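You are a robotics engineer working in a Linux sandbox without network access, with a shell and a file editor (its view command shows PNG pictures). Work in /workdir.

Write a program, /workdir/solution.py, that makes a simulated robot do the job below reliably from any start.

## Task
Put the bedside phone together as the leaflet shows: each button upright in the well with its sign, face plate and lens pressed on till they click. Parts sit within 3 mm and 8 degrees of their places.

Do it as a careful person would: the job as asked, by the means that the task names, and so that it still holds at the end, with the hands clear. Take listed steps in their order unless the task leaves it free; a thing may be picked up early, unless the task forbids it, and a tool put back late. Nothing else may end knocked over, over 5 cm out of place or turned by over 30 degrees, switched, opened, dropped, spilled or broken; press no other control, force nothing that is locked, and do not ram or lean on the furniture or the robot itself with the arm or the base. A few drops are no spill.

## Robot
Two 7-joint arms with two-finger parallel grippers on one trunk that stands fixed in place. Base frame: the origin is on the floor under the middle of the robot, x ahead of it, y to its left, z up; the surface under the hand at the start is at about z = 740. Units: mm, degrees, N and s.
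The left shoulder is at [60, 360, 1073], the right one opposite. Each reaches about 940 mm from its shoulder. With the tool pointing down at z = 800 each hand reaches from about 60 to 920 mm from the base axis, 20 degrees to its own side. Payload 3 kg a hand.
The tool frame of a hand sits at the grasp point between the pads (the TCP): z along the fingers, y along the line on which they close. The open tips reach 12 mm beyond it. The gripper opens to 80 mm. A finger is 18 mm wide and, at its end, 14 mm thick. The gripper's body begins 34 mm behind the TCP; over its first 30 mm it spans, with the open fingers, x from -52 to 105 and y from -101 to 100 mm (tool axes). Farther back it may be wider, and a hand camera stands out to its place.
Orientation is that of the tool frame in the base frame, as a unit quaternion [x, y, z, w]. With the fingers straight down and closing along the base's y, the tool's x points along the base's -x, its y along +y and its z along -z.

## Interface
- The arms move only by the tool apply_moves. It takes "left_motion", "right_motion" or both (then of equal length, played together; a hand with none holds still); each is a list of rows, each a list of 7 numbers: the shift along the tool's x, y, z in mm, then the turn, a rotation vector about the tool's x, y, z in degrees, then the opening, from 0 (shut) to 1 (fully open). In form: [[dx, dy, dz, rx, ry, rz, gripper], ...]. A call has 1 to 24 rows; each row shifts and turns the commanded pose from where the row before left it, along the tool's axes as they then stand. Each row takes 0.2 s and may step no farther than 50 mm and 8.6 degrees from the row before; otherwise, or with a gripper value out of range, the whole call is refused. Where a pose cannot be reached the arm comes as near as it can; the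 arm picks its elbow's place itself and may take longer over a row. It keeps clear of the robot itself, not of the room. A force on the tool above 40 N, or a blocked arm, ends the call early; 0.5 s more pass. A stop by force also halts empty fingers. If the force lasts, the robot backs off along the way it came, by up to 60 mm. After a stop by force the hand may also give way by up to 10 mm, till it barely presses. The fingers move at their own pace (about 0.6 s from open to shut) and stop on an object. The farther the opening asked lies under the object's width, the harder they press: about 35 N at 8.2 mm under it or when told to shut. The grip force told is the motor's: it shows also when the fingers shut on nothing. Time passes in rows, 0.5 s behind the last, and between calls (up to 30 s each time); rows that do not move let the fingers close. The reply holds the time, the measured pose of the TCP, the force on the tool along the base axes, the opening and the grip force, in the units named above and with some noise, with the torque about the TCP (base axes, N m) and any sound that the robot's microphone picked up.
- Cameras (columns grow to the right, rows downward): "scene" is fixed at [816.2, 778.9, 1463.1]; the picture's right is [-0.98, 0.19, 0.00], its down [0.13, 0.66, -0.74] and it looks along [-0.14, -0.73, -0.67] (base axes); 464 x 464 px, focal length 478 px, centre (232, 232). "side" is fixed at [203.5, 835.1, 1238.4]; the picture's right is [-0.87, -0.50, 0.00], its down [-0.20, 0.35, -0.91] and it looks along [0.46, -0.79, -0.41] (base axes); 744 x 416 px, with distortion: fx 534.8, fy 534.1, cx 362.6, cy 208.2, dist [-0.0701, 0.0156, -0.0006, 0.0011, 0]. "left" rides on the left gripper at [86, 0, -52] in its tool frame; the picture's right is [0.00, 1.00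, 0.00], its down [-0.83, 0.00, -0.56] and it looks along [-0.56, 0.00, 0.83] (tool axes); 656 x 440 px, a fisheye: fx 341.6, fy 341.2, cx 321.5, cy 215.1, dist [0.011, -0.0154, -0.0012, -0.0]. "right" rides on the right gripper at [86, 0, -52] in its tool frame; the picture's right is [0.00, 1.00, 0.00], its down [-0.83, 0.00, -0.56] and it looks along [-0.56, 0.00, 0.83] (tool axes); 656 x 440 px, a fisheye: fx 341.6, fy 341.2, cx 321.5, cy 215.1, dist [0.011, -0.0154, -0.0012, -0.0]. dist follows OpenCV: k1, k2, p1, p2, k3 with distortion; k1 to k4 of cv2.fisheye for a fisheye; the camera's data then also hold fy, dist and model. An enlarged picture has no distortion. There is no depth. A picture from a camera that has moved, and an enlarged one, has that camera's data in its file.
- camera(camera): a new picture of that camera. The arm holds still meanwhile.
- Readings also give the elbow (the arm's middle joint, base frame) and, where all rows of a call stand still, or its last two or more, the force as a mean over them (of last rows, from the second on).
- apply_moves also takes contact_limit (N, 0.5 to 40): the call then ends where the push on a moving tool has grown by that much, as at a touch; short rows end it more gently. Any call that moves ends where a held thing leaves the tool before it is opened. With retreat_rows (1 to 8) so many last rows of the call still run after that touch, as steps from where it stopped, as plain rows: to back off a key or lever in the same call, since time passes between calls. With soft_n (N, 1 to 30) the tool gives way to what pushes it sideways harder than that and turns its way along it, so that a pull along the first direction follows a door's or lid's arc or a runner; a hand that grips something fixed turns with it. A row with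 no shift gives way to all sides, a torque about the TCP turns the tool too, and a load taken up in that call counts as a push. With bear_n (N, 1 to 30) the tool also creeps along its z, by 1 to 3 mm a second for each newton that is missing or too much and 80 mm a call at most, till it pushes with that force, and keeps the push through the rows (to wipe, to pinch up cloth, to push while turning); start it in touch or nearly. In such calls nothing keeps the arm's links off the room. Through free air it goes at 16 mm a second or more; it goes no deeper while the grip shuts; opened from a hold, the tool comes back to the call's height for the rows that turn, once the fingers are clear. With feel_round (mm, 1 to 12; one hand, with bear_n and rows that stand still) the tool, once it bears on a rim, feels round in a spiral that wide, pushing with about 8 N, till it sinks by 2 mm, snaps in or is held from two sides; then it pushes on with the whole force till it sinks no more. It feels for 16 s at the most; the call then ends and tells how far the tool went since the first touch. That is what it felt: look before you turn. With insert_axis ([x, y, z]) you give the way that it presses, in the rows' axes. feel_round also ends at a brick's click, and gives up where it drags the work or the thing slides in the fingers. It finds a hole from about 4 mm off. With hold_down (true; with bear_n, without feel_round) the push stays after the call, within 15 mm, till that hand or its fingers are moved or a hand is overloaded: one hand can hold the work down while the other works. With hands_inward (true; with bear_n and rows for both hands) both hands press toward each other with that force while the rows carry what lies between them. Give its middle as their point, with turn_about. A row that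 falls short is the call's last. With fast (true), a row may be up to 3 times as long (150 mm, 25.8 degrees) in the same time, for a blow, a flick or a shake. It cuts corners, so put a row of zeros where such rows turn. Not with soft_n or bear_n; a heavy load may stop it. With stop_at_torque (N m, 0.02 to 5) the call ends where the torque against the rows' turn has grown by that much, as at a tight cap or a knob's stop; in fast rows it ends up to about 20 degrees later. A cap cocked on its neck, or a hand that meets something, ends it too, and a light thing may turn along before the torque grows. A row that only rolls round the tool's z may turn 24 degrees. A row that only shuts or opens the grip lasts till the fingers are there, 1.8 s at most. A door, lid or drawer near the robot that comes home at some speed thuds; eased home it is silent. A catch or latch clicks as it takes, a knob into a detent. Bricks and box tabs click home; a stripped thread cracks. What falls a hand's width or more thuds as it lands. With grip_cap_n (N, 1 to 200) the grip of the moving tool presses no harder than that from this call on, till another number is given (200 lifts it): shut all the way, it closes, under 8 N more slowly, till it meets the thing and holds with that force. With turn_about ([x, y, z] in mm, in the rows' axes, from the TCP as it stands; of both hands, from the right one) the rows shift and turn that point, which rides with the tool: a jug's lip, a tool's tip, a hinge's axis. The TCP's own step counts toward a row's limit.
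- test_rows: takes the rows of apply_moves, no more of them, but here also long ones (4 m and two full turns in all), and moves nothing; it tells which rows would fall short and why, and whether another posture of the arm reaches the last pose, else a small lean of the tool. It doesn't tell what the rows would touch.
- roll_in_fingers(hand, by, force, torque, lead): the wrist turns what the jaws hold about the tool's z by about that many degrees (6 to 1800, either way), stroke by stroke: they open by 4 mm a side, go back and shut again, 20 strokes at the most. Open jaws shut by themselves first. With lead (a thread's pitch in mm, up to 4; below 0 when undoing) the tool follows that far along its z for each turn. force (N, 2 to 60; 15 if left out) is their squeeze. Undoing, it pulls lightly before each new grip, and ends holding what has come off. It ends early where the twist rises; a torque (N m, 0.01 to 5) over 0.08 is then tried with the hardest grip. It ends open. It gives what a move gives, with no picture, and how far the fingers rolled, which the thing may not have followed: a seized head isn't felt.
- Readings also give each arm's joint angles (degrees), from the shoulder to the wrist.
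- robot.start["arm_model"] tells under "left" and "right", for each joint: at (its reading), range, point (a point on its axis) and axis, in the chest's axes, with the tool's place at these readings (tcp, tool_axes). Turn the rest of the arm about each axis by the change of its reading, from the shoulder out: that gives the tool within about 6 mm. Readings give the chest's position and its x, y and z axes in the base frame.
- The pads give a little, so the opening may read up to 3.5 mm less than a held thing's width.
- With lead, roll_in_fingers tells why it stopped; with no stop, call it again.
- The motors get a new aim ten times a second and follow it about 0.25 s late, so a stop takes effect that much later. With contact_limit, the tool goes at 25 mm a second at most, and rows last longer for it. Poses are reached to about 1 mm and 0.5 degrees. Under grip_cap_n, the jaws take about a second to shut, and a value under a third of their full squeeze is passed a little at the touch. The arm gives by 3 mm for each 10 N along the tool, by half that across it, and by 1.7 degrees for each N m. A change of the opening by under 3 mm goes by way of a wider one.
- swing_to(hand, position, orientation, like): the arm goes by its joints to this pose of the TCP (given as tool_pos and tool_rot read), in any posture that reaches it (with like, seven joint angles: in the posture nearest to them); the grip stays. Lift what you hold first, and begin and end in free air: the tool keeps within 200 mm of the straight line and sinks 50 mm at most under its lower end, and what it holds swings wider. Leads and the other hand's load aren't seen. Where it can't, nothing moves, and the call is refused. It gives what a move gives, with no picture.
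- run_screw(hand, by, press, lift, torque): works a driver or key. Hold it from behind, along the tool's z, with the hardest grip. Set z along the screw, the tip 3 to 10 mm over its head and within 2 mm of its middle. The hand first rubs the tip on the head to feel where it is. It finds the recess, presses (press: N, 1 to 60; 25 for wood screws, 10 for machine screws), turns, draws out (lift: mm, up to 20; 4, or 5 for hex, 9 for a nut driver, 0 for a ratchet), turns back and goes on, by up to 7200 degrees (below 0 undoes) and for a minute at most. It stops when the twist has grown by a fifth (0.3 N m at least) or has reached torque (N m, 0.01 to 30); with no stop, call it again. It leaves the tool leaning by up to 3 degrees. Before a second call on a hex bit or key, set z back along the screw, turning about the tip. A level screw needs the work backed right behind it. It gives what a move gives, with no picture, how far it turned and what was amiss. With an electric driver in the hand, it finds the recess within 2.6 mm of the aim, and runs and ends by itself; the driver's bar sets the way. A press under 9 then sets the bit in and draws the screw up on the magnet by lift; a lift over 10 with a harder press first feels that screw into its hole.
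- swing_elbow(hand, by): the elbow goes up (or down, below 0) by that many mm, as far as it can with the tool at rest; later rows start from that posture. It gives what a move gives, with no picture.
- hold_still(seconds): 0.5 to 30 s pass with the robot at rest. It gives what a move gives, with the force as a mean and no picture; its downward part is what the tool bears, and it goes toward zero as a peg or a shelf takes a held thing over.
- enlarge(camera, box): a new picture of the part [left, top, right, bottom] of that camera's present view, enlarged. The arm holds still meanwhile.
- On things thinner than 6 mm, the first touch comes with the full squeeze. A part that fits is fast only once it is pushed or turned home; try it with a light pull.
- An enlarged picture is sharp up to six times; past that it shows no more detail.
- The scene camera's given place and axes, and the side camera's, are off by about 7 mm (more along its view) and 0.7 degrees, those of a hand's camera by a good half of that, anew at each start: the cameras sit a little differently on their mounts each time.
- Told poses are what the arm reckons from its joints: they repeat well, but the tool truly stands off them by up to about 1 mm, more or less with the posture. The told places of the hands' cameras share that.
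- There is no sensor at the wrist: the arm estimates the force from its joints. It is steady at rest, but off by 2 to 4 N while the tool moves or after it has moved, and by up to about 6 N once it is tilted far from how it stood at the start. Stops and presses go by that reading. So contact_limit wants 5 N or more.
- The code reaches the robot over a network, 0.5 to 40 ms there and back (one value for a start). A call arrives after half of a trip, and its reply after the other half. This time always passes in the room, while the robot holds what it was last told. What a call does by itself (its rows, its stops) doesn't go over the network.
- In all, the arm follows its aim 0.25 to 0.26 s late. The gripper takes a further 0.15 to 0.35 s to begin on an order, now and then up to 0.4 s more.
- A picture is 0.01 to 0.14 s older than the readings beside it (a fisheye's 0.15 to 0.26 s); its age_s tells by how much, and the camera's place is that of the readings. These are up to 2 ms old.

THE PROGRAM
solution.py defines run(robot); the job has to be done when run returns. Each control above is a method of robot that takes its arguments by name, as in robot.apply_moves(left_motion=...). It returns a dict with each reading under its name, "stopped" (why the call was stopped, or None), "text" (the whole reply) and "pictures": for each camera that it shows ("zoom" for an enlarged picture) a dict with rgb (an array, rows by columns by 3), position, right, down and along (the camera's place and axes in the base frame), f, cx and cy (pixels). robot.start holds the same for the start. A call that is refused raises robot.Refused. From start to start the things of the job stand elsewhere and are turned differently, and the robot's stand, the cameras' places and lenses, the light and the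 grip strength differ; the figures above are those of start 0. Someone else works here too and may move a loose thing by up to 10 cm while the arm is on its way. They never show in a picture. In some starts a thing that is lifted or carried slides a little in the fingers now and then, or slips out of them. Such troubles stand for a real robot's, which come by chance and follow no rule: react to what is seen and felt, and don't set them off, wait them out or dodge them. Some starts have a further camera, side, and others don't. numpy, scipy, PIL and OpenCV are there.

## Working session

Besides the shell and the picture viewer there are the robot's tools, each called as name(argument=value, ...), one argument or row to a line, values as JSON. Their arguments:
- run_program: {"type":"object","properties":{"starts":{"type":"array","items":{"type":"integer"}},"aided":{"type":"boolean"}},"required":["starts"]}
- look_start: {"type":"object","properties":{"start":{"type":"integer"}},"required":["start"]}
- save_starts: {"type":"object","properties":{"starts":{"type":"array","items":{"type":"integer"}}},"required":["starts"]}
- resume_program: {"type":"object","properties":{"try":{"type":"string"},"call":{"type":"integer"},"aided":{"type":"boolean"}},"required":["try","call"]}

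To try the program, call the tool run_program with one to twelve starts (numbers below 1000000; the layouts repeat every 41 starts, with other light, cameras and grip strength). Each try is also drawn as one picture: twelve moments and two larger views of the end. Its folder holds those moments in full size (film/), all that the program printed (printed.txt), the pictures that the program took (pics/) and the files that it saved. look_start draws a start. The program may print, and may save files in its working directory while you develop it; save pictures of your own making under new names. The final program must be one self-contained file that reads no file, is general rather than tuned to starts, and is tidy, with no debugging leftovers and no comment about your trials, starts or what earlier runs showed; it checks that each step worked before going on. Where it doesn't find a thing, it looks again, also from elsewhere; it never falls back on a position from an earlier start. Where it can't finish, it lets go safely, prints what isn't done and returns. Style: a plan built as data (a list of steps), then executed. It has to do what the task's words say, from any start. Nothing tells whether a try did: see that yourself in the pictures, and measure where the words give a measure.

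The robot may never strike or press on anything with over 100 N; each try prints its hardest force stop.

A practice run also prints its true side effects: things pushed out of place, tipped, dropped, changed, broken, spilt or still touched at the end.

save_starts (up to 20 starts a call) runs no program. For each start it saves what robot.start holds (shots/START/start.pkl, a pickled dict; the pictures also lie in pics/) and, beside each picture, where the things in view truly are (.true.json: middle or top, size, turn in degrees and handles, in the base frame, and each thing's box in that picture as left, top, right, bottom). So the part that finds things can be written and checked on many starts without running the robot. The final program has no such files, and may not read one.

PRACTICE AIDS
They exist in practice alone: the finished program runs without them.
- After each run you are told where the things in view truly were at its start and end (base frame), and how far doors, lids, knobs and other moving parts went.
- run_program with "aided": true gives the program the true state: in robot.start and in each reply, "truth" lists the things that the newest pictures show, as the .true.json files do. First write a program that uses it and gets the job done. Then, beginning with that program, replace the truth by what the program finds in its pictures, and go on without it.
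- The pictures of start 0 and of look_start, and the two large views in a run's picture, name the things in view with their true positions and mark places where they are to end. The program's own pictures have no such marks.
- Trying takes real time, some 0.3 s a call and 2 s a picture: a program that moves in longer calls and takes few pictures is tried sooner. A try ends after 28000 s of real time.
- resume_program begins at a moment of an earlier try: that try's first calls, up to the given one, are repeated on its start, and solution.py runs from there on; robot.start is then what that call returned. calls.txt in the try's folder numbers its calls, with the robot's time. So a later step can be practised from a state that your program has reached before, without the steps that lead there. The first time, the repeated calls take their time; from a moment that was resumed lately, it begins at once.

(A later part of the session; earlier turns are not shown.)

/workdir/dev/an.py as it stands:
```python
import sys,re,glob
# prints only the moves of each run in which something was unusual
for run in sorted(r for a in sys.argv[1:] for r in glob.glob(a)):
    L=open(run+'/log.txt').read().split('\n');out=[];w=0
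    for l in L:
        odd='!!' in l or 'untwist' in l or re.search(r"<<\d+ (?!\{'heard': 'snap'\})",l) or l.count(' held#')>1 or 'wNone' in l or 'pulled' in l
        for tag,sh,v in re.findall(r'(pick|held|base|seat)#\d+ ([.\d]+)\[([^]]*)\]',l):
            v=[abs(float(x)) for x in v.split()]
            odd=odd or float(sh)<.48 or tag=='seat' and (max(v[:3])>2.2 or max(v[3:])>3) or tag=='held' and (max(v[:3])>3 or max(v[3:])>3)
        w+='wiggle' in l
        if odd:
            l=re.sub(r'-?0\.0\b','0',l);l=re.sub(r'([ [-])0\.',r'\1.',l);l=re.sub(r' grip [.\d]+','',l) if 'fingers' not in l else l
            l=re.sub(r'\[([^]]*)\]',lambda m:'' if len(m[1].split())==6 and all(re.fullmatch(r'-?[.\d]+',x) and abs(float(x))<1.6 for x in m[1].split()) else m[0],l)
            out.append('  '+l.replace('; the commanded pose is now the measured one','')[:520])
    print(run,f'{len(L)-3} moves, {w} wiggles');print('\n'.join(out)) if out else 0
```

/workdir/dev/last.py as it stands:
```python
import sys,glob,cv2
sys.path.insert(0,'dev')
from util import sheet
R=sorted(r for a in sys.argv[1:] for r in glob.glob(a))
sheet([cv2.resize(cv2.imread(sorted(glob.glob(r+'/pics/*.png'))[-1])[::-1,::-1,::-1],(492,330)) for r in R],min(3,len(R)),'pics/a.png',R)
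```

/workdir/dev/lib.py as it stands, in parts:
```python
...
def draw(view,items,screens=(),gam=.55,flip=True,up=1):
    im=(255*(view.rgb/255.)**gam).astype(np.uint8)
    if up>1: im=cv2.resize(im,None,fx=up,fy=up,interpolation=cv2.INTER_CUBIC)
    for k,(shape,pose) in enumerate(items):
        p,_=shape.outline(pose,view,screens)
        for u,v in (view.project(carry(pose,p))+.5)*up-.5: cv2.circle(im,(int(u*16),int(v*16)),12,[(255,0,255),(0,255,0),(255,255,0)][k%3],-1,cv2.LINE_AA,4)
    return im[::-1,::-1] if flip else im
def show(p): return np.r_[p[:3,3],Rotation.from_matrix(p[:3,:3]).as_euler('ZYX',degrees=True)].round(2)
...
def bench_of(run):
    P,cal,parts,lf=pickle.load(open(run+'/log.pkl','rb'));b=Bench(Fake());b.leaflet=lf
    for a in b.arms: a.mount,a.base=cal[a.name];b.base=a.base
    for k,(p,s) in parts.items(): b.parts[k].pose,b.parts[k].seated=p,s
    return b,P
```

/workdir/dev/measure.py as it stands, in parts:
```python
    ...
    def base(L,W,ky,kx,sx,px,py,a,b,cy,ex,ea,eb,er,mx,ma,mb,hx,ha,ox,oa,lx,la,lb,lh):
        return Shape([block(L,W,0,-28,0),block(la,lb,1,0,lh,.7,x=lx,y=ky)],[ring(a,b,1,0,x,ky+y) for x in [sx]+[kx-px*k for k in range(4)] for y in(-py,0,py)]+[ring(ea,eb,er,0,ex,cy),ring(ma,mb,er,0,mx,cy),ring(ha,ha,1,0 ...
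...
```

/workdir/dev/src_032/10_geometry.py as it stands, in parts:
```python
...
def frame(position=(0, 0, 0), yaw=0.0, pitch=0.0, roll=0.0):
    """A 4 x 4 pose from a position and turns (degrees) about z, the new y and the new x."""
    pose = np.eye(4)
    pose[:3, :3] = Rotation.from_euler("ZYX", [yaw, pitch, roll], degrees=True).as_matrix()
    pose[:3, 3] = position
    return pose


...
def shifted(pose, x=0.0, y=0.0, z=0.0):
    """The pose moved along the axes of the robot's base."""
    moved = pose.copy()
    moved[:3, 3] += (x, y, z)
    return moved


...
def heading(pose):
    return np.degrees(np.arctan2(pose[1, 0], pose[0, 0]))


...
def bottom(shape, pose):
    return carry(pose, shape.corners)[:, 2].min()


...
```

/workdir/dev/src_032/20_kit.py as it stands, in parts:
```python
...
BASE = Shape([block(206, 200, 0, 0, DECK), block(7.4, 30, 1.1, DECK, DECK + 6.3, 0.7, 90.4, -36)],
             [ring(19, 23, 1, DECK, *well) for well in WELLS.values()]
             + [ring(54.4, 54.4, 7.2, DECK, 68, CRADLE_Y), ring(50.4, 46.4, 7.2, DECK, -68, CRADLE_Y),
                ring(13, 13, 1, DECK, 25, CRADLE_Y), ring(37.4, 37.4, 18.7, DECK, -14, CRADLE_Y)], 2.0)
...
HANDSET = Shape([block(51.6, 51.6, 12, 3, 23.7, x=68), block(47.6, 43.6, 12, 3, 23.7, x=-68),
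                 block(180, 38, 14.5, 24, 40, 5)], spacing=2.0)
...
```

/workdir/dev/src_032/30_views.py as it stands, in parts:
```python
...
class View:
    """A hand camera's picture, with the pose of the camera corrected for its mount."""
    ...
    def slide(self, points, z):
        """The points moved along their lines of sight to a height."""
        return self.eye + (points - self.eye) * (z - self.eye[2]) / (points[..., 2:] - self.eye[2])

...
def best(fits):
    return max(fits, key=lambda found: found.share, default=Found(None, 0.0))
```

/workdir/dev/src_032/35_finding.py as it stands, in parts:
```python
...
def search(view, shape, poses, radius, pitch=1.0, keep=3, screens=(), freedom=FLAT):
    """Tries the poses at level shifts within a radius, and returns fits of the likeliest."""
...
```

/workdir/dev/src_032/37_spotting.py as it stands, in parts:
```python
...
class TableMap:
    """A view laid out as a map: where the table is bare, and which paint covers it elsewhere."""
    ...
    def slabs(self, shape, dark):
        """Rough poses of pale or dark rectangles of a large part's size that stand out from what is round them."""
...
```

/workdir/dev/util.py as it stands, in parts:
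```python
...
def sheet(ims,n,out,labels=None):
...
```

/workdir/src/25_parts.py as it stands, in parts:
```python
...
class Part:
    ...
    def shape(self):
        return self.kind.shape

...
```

run_program(
  starts=[27,22,33,34,35,36,37,38,39,40],
)

```text
start 27: the program ran to its end; ended at 972 s after 532 calls; force stops 0; side effects: none; picture: runs/033_start27/film.png
truly, at the start (base frame, mm): one button middle [779.0, -315.0, 751.0], turned -100.0 degrees; two button middle [676.0, 88.0, 751.0], turned -9.0 degrees; three button middle [693.0, -228.0, 751.0], turned 102.0 degrees; four button middle [871.0, -300.0, 751.0], turned -167.0 degrees; five button middle [777.0, -58.0, 751.0], turned 174.0 degrees; six button middle [887.0, -202.0, 751.0], turned 147.0 degrees; seven button middle [625.0, -134.0, 751.0], turned 26.0 degrees; eight button middle [651.0, -271.0, 751.0], turned 95.0 degrees; nine button middle [713.0, 220.0, 751.0], turned 172.0 degrees; star button middle [630.0, -30.0, 751.0], turned 37.0 degrees; zero button middle [815.0, -139.0, 751.0], turned 13.0 degrees; hash button middle [715.0, -166.0, 751.0], turned -3.0 degrees; red service button middle [626.0, 156.0, 751.0], turned -137.0 degrees; green service button middle [823.0, -185.0, 751.0], turned 97.0 degrees; blue service button middle [678.0, -94.0, 751.0], turned 76.0 degrees; hook plunger middle [779.0, -96.0, 752.0], turned -90.0 degrees
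truly, at the end (base frame, mm): one button middle [791.0, 62.0, 771.0], turned -90.0 degrees; two button middle [791.0, 35.0, 771.0], turned -90.0 degrees; three button middle [791.0, 6.0, 771.0], turned -90.0 degrees; four button middle [767.0, 62.0, 771.0], turned -90.0 degrees; five button middle [767.0, 35.0, 771.0], turned -91.0 degrees; six button middle [767.0, 6.0, 771.0], turned -90.0 degrees; seven button middle [743.0, 63.0, 771.0], turned -90.0 degrees; eight button middle [743.0, 35.0, 771.0], turned -91.0 degrees; nine button middle [743.0, 6.0, 771.0], turned -91.0 degrees; star button middle [719.0, 62.0, 771.0], turned -90.0 degrees; zero button middle [719.0, 35.0, 771.0], turned -90.0 degrees; hash button middle [719.0, 6.0, 771.0], turned -90.0 degrees; red service button middle [851.0, 62.0, 771.0], turned -90.0 degrees; green service button middle [851.0, 34.0, 771.0], turned 90.0 degrees; blue service button middle [851.0, 6.0, 771.0], turned 90.0 degrees; hook plunger middle [818.0, 134.0, 770.0], turned -1.0 degrees
put button 3 in its well: it isn't where it was
put button 5 in its well: the fingers met something on their way down

start 22: the program ran to its end; ended at 776 s after 418 calls; force stops 0; side effects: none; picture: runs/033_start22/film.png
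truly, at the start (base frame, mm): one button middle [528.0, -261.0, 751.0], turned 13.0 degrees; two button middle [668.0, -130.0, 751.0], turned -49.0 degrees; three button middle [776.0, -191.0, 751.0], turned 138.0 degrees; four button middle [711.0, -68.0, 751.0], turned -114.0 degrees; five button middle [488.0, -38.0, 751.0], turned -162.0 degrees; six button middle [451.0, 21.0, 751.0], turned -94.0 degrees; seven button middle [559.0, -349.0, 751.0], turned 93.0 degrees; eight button middle [689.0, -344.0, 751.0], turned -20.0 degrees; nine button middle [831.0, -313.0, 751.0], turned 63.0 degrees; star button middle [529.0, -222.0, 751.0], turned 20.0 degrees; zero button middle [582.0, -218.0, 751.0], turned 127.0 degrees; hash button middle [483.0, -127.0, 751.0], turned 68.0 degrees; red service button middle [757.0, -97.0, 751.0], turned -12.0 degrees; green service button middle [482.0, 272.0, 751.0], turned 11.0 degrees; blue service button middle [538.0, -5.0, 751.0], turned 93.0 degrees; hook plunger middle [796.0, 193.0, 752.0], turned -104.0 degrees
truly, at the end (base frame, mm): one button middle [673.0, 62.0, 771.0], turned -89.0 degrees; two button middle [673.0, 34.0, 771.0], turned -90.0 degrees; three button middle [673.0, 6.0, 771.0], turned -90.0 degrees; four button middle [650.0, 62.0, 771.0], turned -90.0 degrees; five button middle [649.0, 34.0, 771.0], turned -90.0 degrees; six button middle [649.0, 6.0, 771.0], turned -89.0 degrees; seven button middle [625.0, 62.0, 771.0], turned -90.0 degrees; eight button middle [625.0, 34.0, 771.0], turned -90.0 degrees; nine button middle [626.0, 6.0, 771.0], turned -90.0 degrees; star button middle [601.0, 62.0, 771.0], turned -90.0 degrees; zero button middle [601.0, 34.0, 771.0], turned -91.0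 degrees; hash button middle [601.0, 7.0, 771.0], turned 91.0 degrees; red service button middle [733.0, 62.0, 771.0], turned -90.0 degrees; green service button middle [733.0, 34.0, 771.0], turned 90.0 degrees; blue service button middle [734.0, 6.0, 771.0], turned 90.0 degrees; hook plunger middle [700.0, 134.0, 770.0], turned -90.0 degrees
put button * in its well: stopped in row 12 (left hand): the held thing left the tool; the commanded pose is now the measured one
put button * in its well: the fingers met something on their way down

start 33: the program ran to its end; ended at 799 s after 428 calls; force stops 0; side effects: none; picture: runs/033_start33/film.png
truly, at the start (base frame, mm): one button middle [788.0, -447.0, 751.0], turned 155.0 degrees; two button middle [616.0, -342.0, 751.0], turned 112.0 degrees; three button middle [668.0, -200.0, 751.0], turned 143.0 degrees; four button middle [470.0, -95.0, 751.0], turned 177.0 degrees; five button middle [446.0, -349.0, 751.0], turned 144.0 degrees; six button middle [582.0, -177.0, 751.0], turned 25.0 degrees; seven button middle [695.0, -318.0, 751.0], turned 150.0 degrees; eight button middle [536.0, -233.0, 751.0], turned -169.0 degrees; nine button middle [798.0, -276.0, 751.0], turned -117.0 degrees; star button middle [455.0, -141.0, 751.0], turned -145.0 degrees; zero button middle [521.0, -31.0, 751.0], turned 44.0 degrees; hash button middle [731.0, -202.0, 751.0], turned 117.0 degrees; red service button middle [527.0, -482.0, 751.0], turned -100.0 degrees; green service button middle [738.0, -254.0, 751.0], turned 47.0 degrees; blue service button middle [504.0, -193.0, 751.0], turned 148.0 degrees; hook plunger middle [623.0, -193.0, 752.0], turned 169.0 degrees
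truly, at the end (base frame, mm): one button middle [673.0, -38.0, 771.0], turned -90.0 degrees; two button middle [674.0, -66.0, 771.0], turned -90.0 degrees; three button middle [673.0, -94.0, 771.0], turned -90.0 degrees; four button middle [649.0, -38.0, 771.0], turned -90.0 degrees; five button middle [649.0, -66.0, 771.0], turned -90.0 degrees; six button middle [649.0, -94.0, 771.0], turned -90.0 degrees; seven button middle [625.0, -38.0, 771.0], turned -90.0 degrees; eight button middle [625.0, -66.0, 771.0], turned -90.0 degrees; nine button middle [625.0, -94.0, 771.0], turned -90.0 degrees; star button middle [601.0, -38.0, 771.0], turned -90.0 degrees; zero button middle [601.0, -66.0, 771.0], turned -90.0 degrees; hash button middle [601.0, -94.0, 771.0], turned -90.0 degrees; red service button middle [733.0, -38.0, 771.0], turned 90.0 degrees; green service button middle [733.0, -66.0, 771.0], turned 90.0 degrees; blue service button middle [734.0, -94.0, 771.0], turned 90.0 degrees; hook plunger middle [701.0, 34.0, 770.0], turned 90.0 degrees
put button 0 in its well: it isn't where it was
lay the handset in its cradle: stopped in row 10 (left hand): the held thing left the tool; the commanded pose is now the measured one
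lay the handset in its cradle: it wasn't found
not done: lay the handset in its cradle
not done: check the finished phone

start 34: the program ran to its end; ended at 825 s after 446 calls; force stops 0; side effects: none; picture: runs/033_start34/film.png
truly, at the start (base frame, mm): one button middle [702.0, -311.0, 751.0], turned 154.0 degrees; two button middle [651.0, -80.0, 751.0], turned -37.0 degrees; three button middle [558.0, 60.0, 751.0], turned 104.0 degrees; four button middle [736.0, -113.0, 751.0], turned 25.0 degrees; five button middle [750.0, -290.0, 751.0], turned -157.0 degrees; six button middle [636.0, 341.0, 751.0], turned 85.0 degrees; seven button middle [528.0, -89.0, 751.0], turned -175.0 degrees; eight button middle [675.0, -12.0, 751.0], turned 168.0 degrees; nine button middle [615.0, 88.0, 751.0], turned 168.0 degrees; star button middle [646.0, -297.0, 751.0], turned 147.0 degrees; zero button middle [742.0, -36.0, 751.0], turned 56.0 degrees; hash button middle [575.0, -34.0, 751.0], turned -61.0 degrees; red service button middle [641.0, -140.0, 751.0], turned 42.0 degrees; green service button middle [787.0, -214.0, 751.0], turned 66.0 degrees; blue service button middle [849.0, -199.0, 751.0], turned 37.0 degrees; hook plunger middle [823.0, -55.0, 752.0], turned 175.0 degrees
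truly, at the end (base frame, mm): one button middle [774.0, 112.0, 771.0], turned -90.0 degrees; two button middle [774.0, 84.0, 771.0], turned -90.0 degrees; three button middle [774.0, 56.0, 771.0], turned -90.0 degrees; four button middle [749.0, 112.0, 771.0], turned -91.0 degrees; five button middle [749.0, 84.0, 771.0], turned -90.0 degrees; six button middle [749.0, 56.0, 771.0], turned -90.0 degrees; seven button middle [726.0, 112.0, 771.0], turned -90.0 degrees; eight button middle [726.0, 84.0, 771.0], turned -90.0 degrees; nine button middle [726.0, 56.0, 771.0], turned -90.0 degrees; star button middle [701.0, 112.0, 771.0], turned -90.0 degrees; zero button middle [702.0, 84.0, 771.0], turned -90.0 degrees; hash button middle [701.0, 56.0, 771.0], turned 90.0 degrees; red service button middle [834.0, 112.0, 771.0], turned 90.0 degrees; green service button middle [833.0, 84.0, 771.0], turned 89.0 degrees; blue service button middle [833.0, 56.0, 771.0], turned -90.0 degrees; hook plunger middle [801.0, 184.0, 770.0], turned 179.0 degrees
put button blue in its well: it isn't where it was

start 35: the program ran to its end; ended at 664 s after 377 calls; force stops 0; side effects: none; picture: runs/033_start35/film.png
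truly, at the start (base frame, mm): one button middle [582.0, -340.0, 751.0], turned 36.0 degrees; two button middle [595.0, -217.0, 751.0], turned 113.0 degrees; three button middle [661.0, -350.0, 751.0], turned 3.0 degrees; four button middle [618.0, -397.0, 751.0], turned 170.0 degrees; five button middle [525.0, -165.0, 751.0], turned -66.0 degrees; six button middle [531.0, -20.0, 751.0], turned -176.0 degrees; seven button middle [534.0, -385.0, 751.0], turned 62.0 degrees; eight button middle [599.0, -171.0, 751.0], turned -18.0 degrees; nine button middle [564.0, 128.0, 751.0], turned 167.0 degrees; star button middle [744.0, -233.0, 751.0], turned -109.0 degrees; zero button middle [651.0, -298.0, 751.0], turned 33.0 degrees; hash button middle [709.0, -399.0, 751.0], turned -131.0 degrees; red service button middle [748.0, -318.0, 751.0], turned -39.0 degrees; green service button middle [533.0, -248.0, 751.0], turned -15.0 degrees; blue service button middle [482.0, -77.0, 751.0], turned 62.0 degrees; hook plunger middle [521.0, 208.0, 752.0], turned -139.0 degrees
truly, at the end (base frame, mm): one button middle [673.0, -38.0, 771.0], turned -91.0 degrees; two button middle [673.0, -66.0, 771.0], turned -89.0 degrees; three button middle [674.0, -94.0, 771.0], turned -90.0 degrees; four button middle [649.0, -37.0, 771.0], turned -90.0 degrees; five button middle [649.0, -65.0, 771.0], turned -89.0 degrees; six button middle [649.0, -94.0, 771.0], turned -89.0 degrees; seven button middle [625.0, -38.0, 771.0], turned -89.0 degrees; eight button middle [625.0, -66.0, 771.0], turned -89.0 degrees; nine button middle [625.0, -94.0, 771.0], turned -90.0 degrees; star button middle [602.0, -38.0, 771.0], turned -90.0 degrees; zero button middle [601.0, -66.0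, 771.0], turned -90.0 degrees; hash button middle [601.0, -94.0, 771.0], turned -90.0 degrees; red service button middle [733.0, -38.0, 771.0], turned -90.0 degrees; green service button middle [733.0, -66.0, 771.0], turned -90.0 degrees; blue service button middle [733.0, -94.0, 771.0], turned -90.0 degrees; hook plunger middle [700.0, 34.0, 770.0], turned 180.0 degrees
put button 3 in its well: it isn't where it was

start 36: the program ran to its end; ended at 645 s after 370 calls; force stops 0; side effects: none; picture: runs/033_start36/film.png
truly, at the start (base frame, mm): one button middle [527.0, -137.0, 751.0], turned -111.0 degrees; two button middle [506.0, -321.0, 751.0], turned -65.0 degrees; three button middle [427.0, -240.0, 751.0], turned -74.0 degrees; four button middle [704.0, -125.0, 751.0], turned 67.0 degrees; five button middle [618.0, -89.0, 751.0], turned -141.0 degrees; six button middle [456.0, -164.0, 751.0], turned -177.0 degrees; seven button middle [472.0, -76.0, 751.0], turned -154.0 degrees; eight button middle [430.0, 142.0, 751.0], turned -102.0 degrees; nine button middle [755.0, -192.0, 751.0], turned -126.0 degrees; star button middle [492.0, 66.0, 751.0], turned -96.0 degrees; zero button middle [538.0, -63.0, 751.0], turned -68.0 degrees; hash button middle [381.0, -45.0, 751.0], turned 32.0 degrees; red service button middle [635.0, -281.0, 751.0], turned 138.0 degrees; green service button middle [391.0, 224.0, 751.0], turned 80.0 degrees; blue service button middle [603.0, -159.0, 751.0], turned -138.0 degrees; hook plunger middle [651.0, -28.0, 752.0], turned 68.0 degrees
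truly, at the end (base frame, mm): one button middle [623.0, 112.0, 771.0], turned -90.0 degrees; two button middle [623.0, 84.0, 771.0], turned -89.0 degrees; three button middle [623.0, 56.0, 771.0], turned -90.0 degrees; four button middle [599.0, 112.0, 771.0], turned -90.0 degrees; five button middle [599.0, 84.0, 771.0], turned -89.0 degrees; six button middle [599.0, 56.0, 771.0], turned -90.0 degrees; seven button middle [575.0, 112.0, 771.0], turned -90.0 degrees; eight button middle [575.0, 84.0, 771.0], turned -90.0 degrees; nine button middle [575.0, 56.0, 771.0], turned -90.0 degrees; star button middle [551.0, 112.0, 771.0], turned 90.0 degrees; zero button middle [552.0, 84.0, 771.0], turned -90.0 degrees; hash button middle [551.0, 56.0, 771.0], turned -90.0 degrees; red service button middle [683.0, 112.0, 771.0], turned -90.0 degrees; green service button middle [683.0, 84.0, 771.0], turned 90.0 degrees; blue service button middle [683.0, 55.0, 771.0], turned 90.0 degrees; hook plunger middle [650.0, 184.0, 770.0], turned 0.0 degrees

start 37: the program ran to its end; ended at 745 s after 412 calls; force stops 0; side effects: none; picture: runs/033_start37/film.png
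truly, at the start (base frame, mm): one button middle [622.0, -237.0, 751.0], turned 143.0 degrees; two button middle [753.0, -231.0, 751.0], turned -75.0 degrees; three button middle [696.0, -153.0, 751.0], turned -4.0 degrees; four button middle [680.0, -223.0, 751.0], turned -45.0 degrees; five button middle [616.0, -335.0, 751.0], turned 152.0 degrees; six button middle [810.0, -318.0, 751.0], turned -129.0 degrees; seven button middle [645.0, -181.0, 751.0], turned -177.0 degrees; eight button middle [547.0, -359.0, 751.0], turned 135.0 degrees; nine button middle [682.0, -83.0, 751.0], turned -153.0 degrees; star button middle [604.0, -119.0, 751.0], turned 61.0 degrees; zero button middle [539.0, 120.0, 751.0], turned -62.0 degrees; hash button middle [504.0, -128.0, 751.0], turned 78.0 degrees; red service button middle [580.0, -210.0, 751.0], turned 168.0 degrees; green service button middle [746.0, -129.0, 751.0], turned -19.0 degrees; blue service button middle [675.0, -304.0, 751.0], turned 103.0 degrees; hook plunger middle [555.0, 46.0, 752.0], turned -67.0 degrees
truly, at the end (base frame, mm): one button middle [723.0, 62.0, 771.0], turned -90.0 degrees; two button middle [723.0, 34.0, 771.0], turned -90.0 degrees; three button middle [723.0, 6.0, 771.0], turned -90.0 degrees; four button middle [699.0, 62.0, 771.0], turned -90.0 degrees; five button middle [698.0, 34.0, 771.0], turned -90.0 degrees; six button middle [698.0, 6.0, 771.0], turned -90.0 degrees; seven button middle [674.0, 62.0, 771.0], turned -90.0 degrees; eight button middle [675.0, 34.0, 771.0], turned -90.0 degrees; nine button middle [675.0, 6.0, 771.0], turned -90.0 degrees; star button middle [650.0, 63.0, 771.0], turned -90.0 degrees; zero button middle [650.0, 34.0, 771.0],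 turned -90.0 degrees; hash button middle [650.0, 7.0, 771.0], turned -90.0 degrees; red service button middle [783.0, 62.0, 771.0], turned -90.0 degrees; green service button middle [782.0, 34.0, 771.0], turned -90.0 degrees; blue service button middle [782.0, 6.0, 771.0], turned -90.0 degrees; hook plunger middle [750.0, 134.0, 770.0], turned -91.0 degrees
put button blue in its well: the fingers didn't get it

start 38: the program ran to its end; ended at 666 s after 381 calls; force stops 0; side effects: none; picture: runs/033_start38/film.png
truly, at the start (base frame, mm): one button middle [705.0, -130.0, 751.0], turned -9.0 degrees; two button middle [515.0, -110.0, 751.0], turned 167.0 degrees; three button middle [621.0, -318.0, 751.0], turned 126.0 degrees; four button middle [593.0, -240.0, 751.0], turned -55.0 degrees; five button middle [523.0, 65.0, 751.0], turned -98.0 degrees; six button middle [709.0, -225.0, 751.0], turned 156.0 degrees; seven button middle [763.0, -179.0, 751.0], turned -112.0 degrees; eight button middle [509.0, -210.0, 751.0], turned 74.0 degrees; nine button middle [811.0, -304.0, 751.0], turned -166.0 degrees; star button middle [765.0, -273.0, 751.0], turned -155.0 degrees; zero button middle [830.0, -204.0, 751.0], turned 4.0 degrees; hash button middle [543.0, -51.0, 751.0], turned -73.0 degrees; red service button middle [579.0, 30.0, 751.0], turned -117.0 degrees; green service button middle [567.0, -184.0, 751.0], turned -2.0 degrees; blue service button middle [581.0, -342.0, 751.0], turned 80.0 degrees; hook plunger middle [582.0, 108.0, 752.0], turned 81.0 degrees
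truly, at the end (base frame, mm): one button middle [723.0, 12.0, 771.0], turned -90.0 degrees; two button middle [723.0, -15.0, 771.0], turned -90.0 degrees; three button middle [723.0, -44.0, 771.0], turned -91.0 degrees; four button middle [699.0, 12.0, 771.0], turned -90.0 degrees; five button middle [699.0, -15.0, 771.0], turned -90.0 degrees; six button middle [699.0, -44.0, 771.0], turned -90.0 degrees; seven button middle [675.0, 12.0, 771.0], turned -90.0 degrees; eight button middle [675.0, -15.0, 771.0], turned -90.0 degrees; nine button middle [675.0, -44.0, 771.0], turned -90.0 degrees; star button middle [651.0, 12.0, 771.0], turned -90.0 degrees; zero button middle [651.0, -15.0, 771.0], turned -90.0 degrees; hash button middle [651.0, -43.0, 771.0], turned -90.0 degrees; red service button middle [783.0, 12.0, 771.0], turned 90.0 degrees; green service button middle [783.0, -15.0, 771.0], turned -90.0 degrees; blue service button middle [783.0, -43.0, 771.0], turned -90.0 degrees; hook plunger middle [750.0, 84.0, 770.0], turned 89.0 degrees
put button 7 in its well: the fingers didn't get it

start 39: the program ran to its end; ended at 702 s after 403 calls; force stops 0; side effects: none; picture: runs/033_start39/film.png
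truly, at the start (base frame, mm): one button middle [582.0, -132.0, 751.0], turned -157.0 degrees; two button middle [705.0, -281.0, 751.0], turned -155.0 degrees; three button middle [635.0, -121.0, 751.0], turned 11.0 degrees; four button middle [540.0, -393.0, 751.0], turned -135.0 degrees; five button middle [762.0, -274.0, 751.0], turned 107.0 degrees; six button middle [804.0, -207.0, 751.0], turned 112.0 degrees; seven button middle [655.0, -388.0, 751.0], turned -14.0 degrees; eight button middle [893.0, -235.0, 751.0], turned 54.0 degrees; nine button middle [581.0, -70.0, 751.0], turned -97.0 degrees; star button middle [642.0, -263.0, 751.0], turned -115.0 degrees; zero button middle [720.0, -123.0, 751.0], turned -40.0 degrees; hash button middle [575.0, -1.0, 751.0], turned -163.0 degrees; red service button middle [831.0, -135.0, 751.0], turned 119.0 degrees; green service button middle [741.0, -181.0, 751.0], turned 100.0 degrees; blue service button middle [580.0, -263.0, 751.0], turned -61.0 degrees; hook plunger middle [584.0, 248.0, 752.0], turned 176.0 degrees
truly, at the end (base frame, mm): one button middle [723.0, 13.0, 771.0], turned -90.0 degrees; two button middle [723.0, -15.0, 771.0], turned -90.0 degrees; three button middle [723.0, -44.0, 771.0], turned -90.0 degrees; four button middle [699.0, 12.0, 771.0], turned -90.0 degrees; five button middle [699.0, -16.0, 771.0], turned -89.0 degrees; six button middle [699.0, -44.0, 771.0], turned -90.0 degrees; seven button middle [675.0, 12.0, 771.0], turned -89.0 degrees; eight button middle [675.0, -16.0, 771.0], turned -90.0 degrees; nine button middle [675.0, -43.0, 771.0], turned -90.0 degrees; star button middle [651.0, 13.0, 771.0], turned -90.0 degrees; zero button middle [651.0, -16.0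, 771.0], turned -90.0 degrees; hash button middle [651.0, -43.0, 771.0], turned 90.0 degrees; red service button middle [783.0, 12.0, 771.0], turned 90.0 degrees; green service button middle [783.0, -16.0, 771.0], turned 90.0 degrees; blue service button middle [783.0, -44.0, 771.0], turned 90.0 degrees; hook plunger middle [750.0, 84.0, 770.0], turned -1.0 degrees

start 40: the program ran to its end; ended at 648 s after 379 calls; force stops 0; side effects: none; picture: runs/033_start40/film.png
truly, at the start (base frame, mm): one button middle [661.0, -120.0, 751.0], turned -176.0 degrees; two button middle [546.0, -9.0, 751.0], turned -73.0 degrees; three button middle [576.0, 128.0, 751.0], turned -3.0 degrees; four button middle [846.0, -139.0, 751.0], turned -8.0 degrees; five button middle [540.0, -191.0, 751.0], turned -130.0 degrees; six button middle [599.0, -150.0, 751.0], turned 116.0 degrees; seven button middle [495.0, 116.0, 751.0], turned -53.0 degrees; eight button middle [726.0, -97.0, 751.0], turned 45.0 degrees; nine button middle [770.0, -156.0, 751.0], turned 129.0 degrees; star button middle [609.0, -27.0, 751.0], turned -129.0 degrees; zero button middle [776.0, -281.0, 751.0], turned 58.0 degrees; hash button middle [693.0, -241.0, 751.0], turned 74.0 degrees; red service button middle [647.0, -165.0, 751.0], turned 158.0 degrees; green service button middle [558.0, 218.0, 751.0], turned 91.0 degrees; blue service button middle [742.0, -33.0, 751.0], turned -105.0 degrees; hook plunger middle [528.0, -82.0, 752.0], turned 8.0 degrees
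truly, at the end (base frame, mm): one button middle [723.0, 112.0, 771.0], turned -89.0 degrees; two button middle [723.0, 84.0, 771.0], turned -90.0 degrees; three button middle [723.0, 56.0, 771.0], turned -90.0 degrees; four button middle [699.0, 112.0, 771.0], turned -90.0 degrees; five button middle [699.0, 84.0, 771.0], turned -90.0 degrees; six button middle [699.0, 56.0, 771.0], turned -90.0 degrees; seven button middle [675.0, 112.0, 771.0], turned -90.0 degrees; eight button middle [675.0, 84.0, 771.0], turned -90.0 degrees; nine button middle [675.0, 56.0, 771.0], turned -90.0 degrees; star button middle [652.0, 112.0, 771.0], turned -90.0 degrees; zero button middle [651.0, 84.0, 771.0], turned -90.0 degrees; hash button middle [651.0, 56.0, 771.0], turned 90.0 degrees; red service button middle [784.0, 112.0, 771.0], turned 90.0 degrees; green service button middle [783.0, 84.0, 771.0], turned 90.0 degrees; blue service button middle [783.0, 55.0, 771.0], turned -90.0 degrees; hook plunger middle [751.0, 184.0, 770.0], turned 0.0 degrees
put button 3 in its well: the fingers didn't get it
```

```bash
cd /workdir; cp -r src dev/src_033; python dev/an.py 'runs/033_*' | cut -c1-380; python dev/last.py 'runs/033_start2*' 'runs/033_start3[4-9]' 'runs/033_start4*'
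```

```text
runs/033_start22 23 moves, 1 wiggles
  * @215 l [0 0] w19 pick#48 .85[.1 2.1 -.3 0 0 -.4] <<222 stopped in row 12 (left hand): the held thing left the tool>> !! stopped in row 12 (left hand): the held thing left the tool rebase .55 fallen#49 .72[-153 -250 9] lean 97
  * @236 r [180 -27] wNone STAGE[-15 -180] pick#50 .80 !! the fingers met something on their way down rebase .57 fallen#51 .68[-153 -250 9] lean 97
  * @254 r [180 -27] wNone STAGE[-15 -180] pick#52 .80[0 -.3 -.3 -.5 0 -1.6] down 0 [0 -.7 .1] n:*.75
  lens @357 l [180 10] w37.8 pick#84 .89 held#85 .79 base#86 .46 <<366 {'heard': 'snap'}>> down 0 [.2 0 .7] seat#87 .92
runs/033_start27 32 moves, 0 wiggles
  lens @83 r [0 0] w37.8 STAGE[-195 -30] pick#3 .91 held#4 .92 down 0 [-.3 -.6 -.2] seat#5 .80 pulled [-32.9 .6 .9] follow [-32.6 .1 -.1] rebase .82
  3 @184 r [0 -20] w19 pick#28 .35[3.0 -2.1 0 0 0 -.5] !! it isn't where it was rebase .73 n:3.74
  5 @285 r [90 -20] w15 pick#54 .85 !! the fingers met something on their way down rebase .68 n:5.69
  face plate @414 l [2 -25] wNone STAGE[55 207] pick#98 .74 pulled [-60 -1.2 .3] large .80 .41 .73 .36
runs/033_start33 21 moves, 1 wiggles
  0 @245 r [0 0] w19 pick#56 .31[-7.3 4.2 0 0 0 -1.9] !! it isn't where it was rebase .58 n:0.76
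  handset @357 l [0 0] w38 pick#94 .71 <<364 stopped in row 10 (left hand): the held thing left the tool>> !! stopped in row 10 (left hand): the held thing left the tool rebase .59 fallen#95 .18[-60 249 64] lean 22 fallen#96 .19[-45 274 55] lean 25 fallen#97 .19[-64 253 73] lean 3 !! it wasn't found
runs/033_start34 24 moves, 2 wiggles
  blue @84 r [90 -10] w15 STAGE[-105 -300] pick#4 .31[2.1 -3.1 0 0 0 2.3] !! it isn't where it was rebase .66 n:blue.66
  1 @147 r [180 30] w19 pick#19 .88 held#20 .47[-1.6 -1.6 -.4 -.3 3.2 -.1] base#21 .73 down 0 [0 -.2 -.1] seat#22 .87
  face plate @347 l [-90 -10] w16 pick#83 .74 held#84 .76 base#85 .69 down 6.50 [.1 -.3 6.1] seat#86 .64[.3 .2 2.3 .1 .3 .1] <<363 {'heard': 'snap'}>> press [.3 -.1 -.1]
  lens @365 l [180 30] w37.8 pick#87 .74[-2.0 -.5 0 0 0 -.4] held#88 .84[-1.7 .7 .5 -.1 .3 -.2] base#89 .47 <<375 {'heard': 'snap'}>> down 0 [-.8 -.3 -.1] seat#90 .86
runs/033_start35 21 moves, 1 wiggles
  3 @115 r [0 0] w19 pick#16 .19[7.2 -8.6 0 0 0 1.6] !! it isn't where it was rebase .67 n:3.61
runs/033_start36 20 moves, 0 wiggles
runs/033_start37 24 moves, 0 wiggles
  blue @72 r [180 20] w19 pick#4 .87 grip .00 !! the fingers didn't get it rebase .79 n:blue.73
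  8 @207 r [180 10] w19 pick#45 .83 held#46 .84 base#47 .56 down 6.50 [.4 .2 6.1] seat#48 .46[2.1 -.4 -.2 -.1 0 -.3] seat#49 .60[-1.5 1.9 .2 0 -.1 .3] fallen#50 .78[-52 -35 35] lean 14
  8 @231 r [90 0] wNone STAGE[-180 -105] pick#51 .85 down 0 [.6 .1 2.2] n:8.73
  face plate @324 l [-1 0] wNone STAGE[38 181] pick#83 .76[1.7 1.3 0 0 0 -.1] pulled [-39.3 .7 .1] large .81 .41 .78 .44
  face plate @334 l [-90 0] w16 pick#84 .73 held#85 .62 base#86 .87 down 6 [-.2 .1 5.7] seat#87 .58[0 -.1 2.4 -.1 .1 0] <<349 {'heard': 'snap'}>> press [0 -.1 1.1]
runs/033_start38 21 moves, 2 wiggles
  7 @184 r [0 0] w19 pick#36 .90[2.4 1.2 0 0 0 .1] grip .00 !! the fingers didn't get it rebase .64 n:7.70
  lens @321 l [180 30] w37.8 pick#80 .78[-.6 -2.0 -.4 0 0 .4] held#81 .92[-1.0 .7 -1.6 0 0 .2] base#82 .45 <<331 {'heard': 'snap'}>> down 0 [-.4 0 .8] seat#83 .85
runs/033_start39 22 moves, 1 wiggles
  lens @338 r [180 20] w37.8 pick#85 .89 held#86 .74 base#87 .41 down 0 [-.2 .1 .5] <<349 {'heard': 'snap'}>> seat#88 .84
runs/033_start40 21 moves, 3 wiggles
  3 @112 l [180 0] w19 pick#16 .39[-.2 -4.0 .4 0 0 2.7] grip .00 !! the fingers didn't get it rebase .75 n:3.71
```

View /workdir/runs/033_start33/film.png

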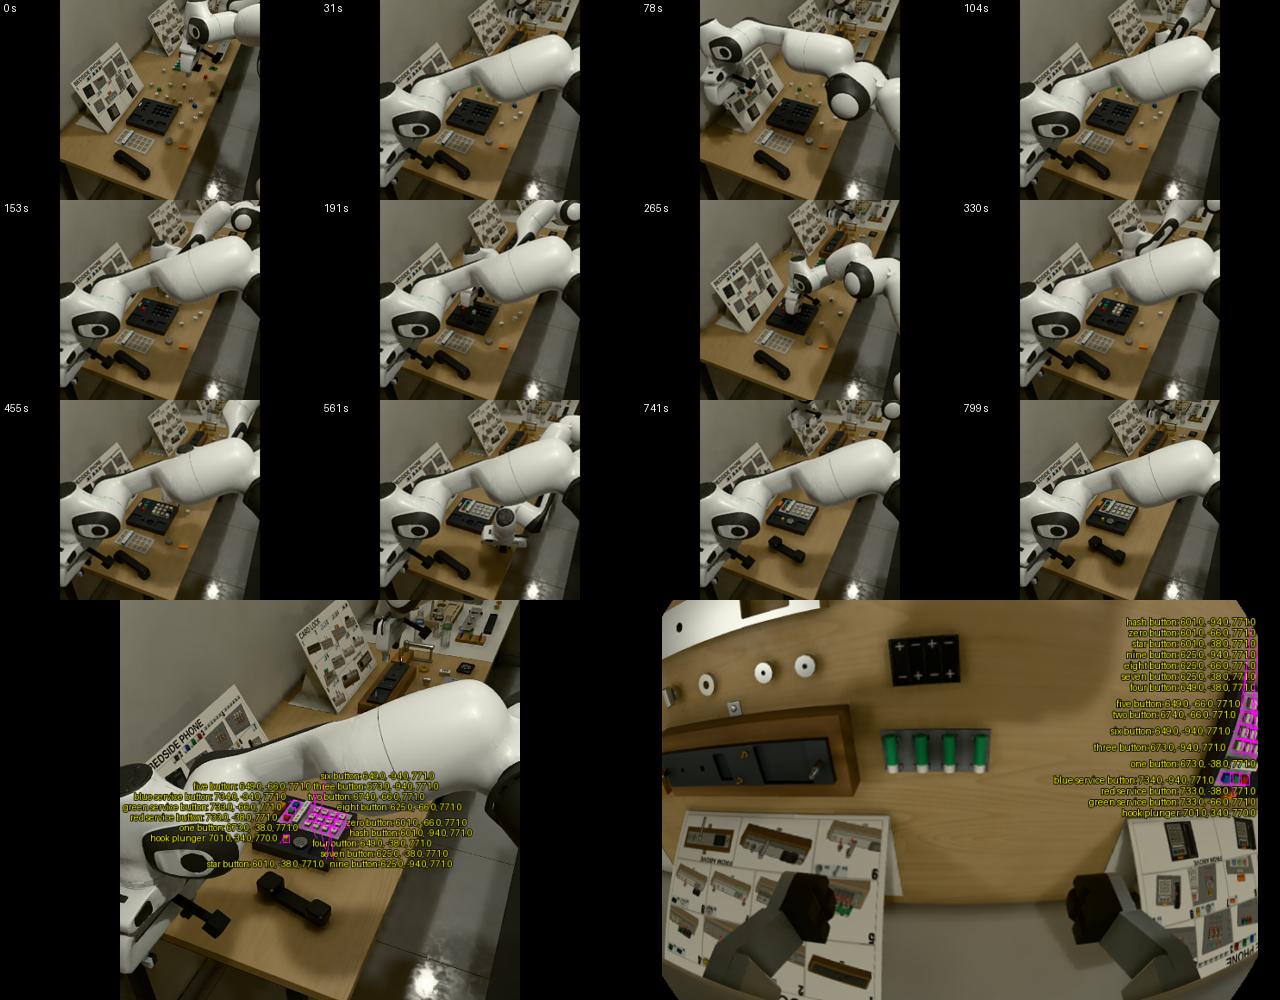

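```bash
cd /workdir; grep "^handset" runs/033_start33/log.txt | cut -c1-900; cat > dev/h1.py <<'EOF'
from lib import *
b,P=bench_of('runs/033_start33');arm=b.arms[0];table=arm.base[2,3]
ims=[]
e=P[95];views=[View(p,e[3]) for p in e[2]]
for v in views:
    chart=TableMap(v,np.r_[e[5][:2,3],table],250,[(BASE,arm.base,3)])
    rough=chart.slabs(HANDSET,True)[0];rough=frame((*v.slide(rough[:3,3],table+20)[:2],table),heading(rough))
    res=[]
    for roll in (0,180,90,-90,113,-113):
      for end in (0,180):
        poses=[rough@frame(yaw=end+t,roll=roll)@frame(-HANDSET.middle) for t in range(-12,13,3)]
        poses=[shifted(p,z=table+3*(roll==0)-bottom(HANDSET,p)) for p in poses]
        f=best(search(v,HANDSET,poses,24,2,1));res.append(f);print(roll,end,round(f.share,2),end=' | ')
    print(show(best(res).pose))
    ims+=[draw(v,[],gam=.4),draw(v,[(HANDSET,best(res).pose)],gam=.4)]
sheet([cv2.resize(i,(700,int(700*i.shape[0]/i.shape[1]))) for i in ims],2,'pics/a.png')
EOF
python dev/h1.py
```

```text
handset @357 l [0 0] w38 pick#94 0.71[-0.1 0.5 0.0 0.0 0.0 -0.0] grip 37.60 <<364 stopped in row 10 (left hand): the held thing left the tool; the commanded pose is now the measured one>> !! stopped in row 10 (left hand): the held thing left the tool; the commanded pose is now the measured one rebase 0.59 fallen#95 0.18[-60 249 64] lean 22 fallen#96 0.19[-45 274 55] lean 25 fallen#97 0.19[-64 253 73] lean 3 !! it wasn't found
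0 0 0.16 | 0 180 0.15 | 180 0 0.23 | 180 180 0.67 | 90 0 0.13 | 90 180 0.15 | -90 0 0.17 | -90 180 0.13 | 113 0 0.21 | 113 180 0.15 | -113 0 0.15 | -113 180 0.21 | [602.04 191.35 779.63 -13.04   0.   180.  ]
0 0 0.18 | 0 180 0.14 | 180 0 0.32 | 180 180 0.8 | 90 0 0.18 | 90 180 0.26 | -90 0 0.27 | -90 180 0.18 | 113 0 0.19 | 113 180 0.18 | -113 0 0.16 | -113 180 0.17 | [602.76 190.99 779.63 -13.11   0.   180.  ]
```

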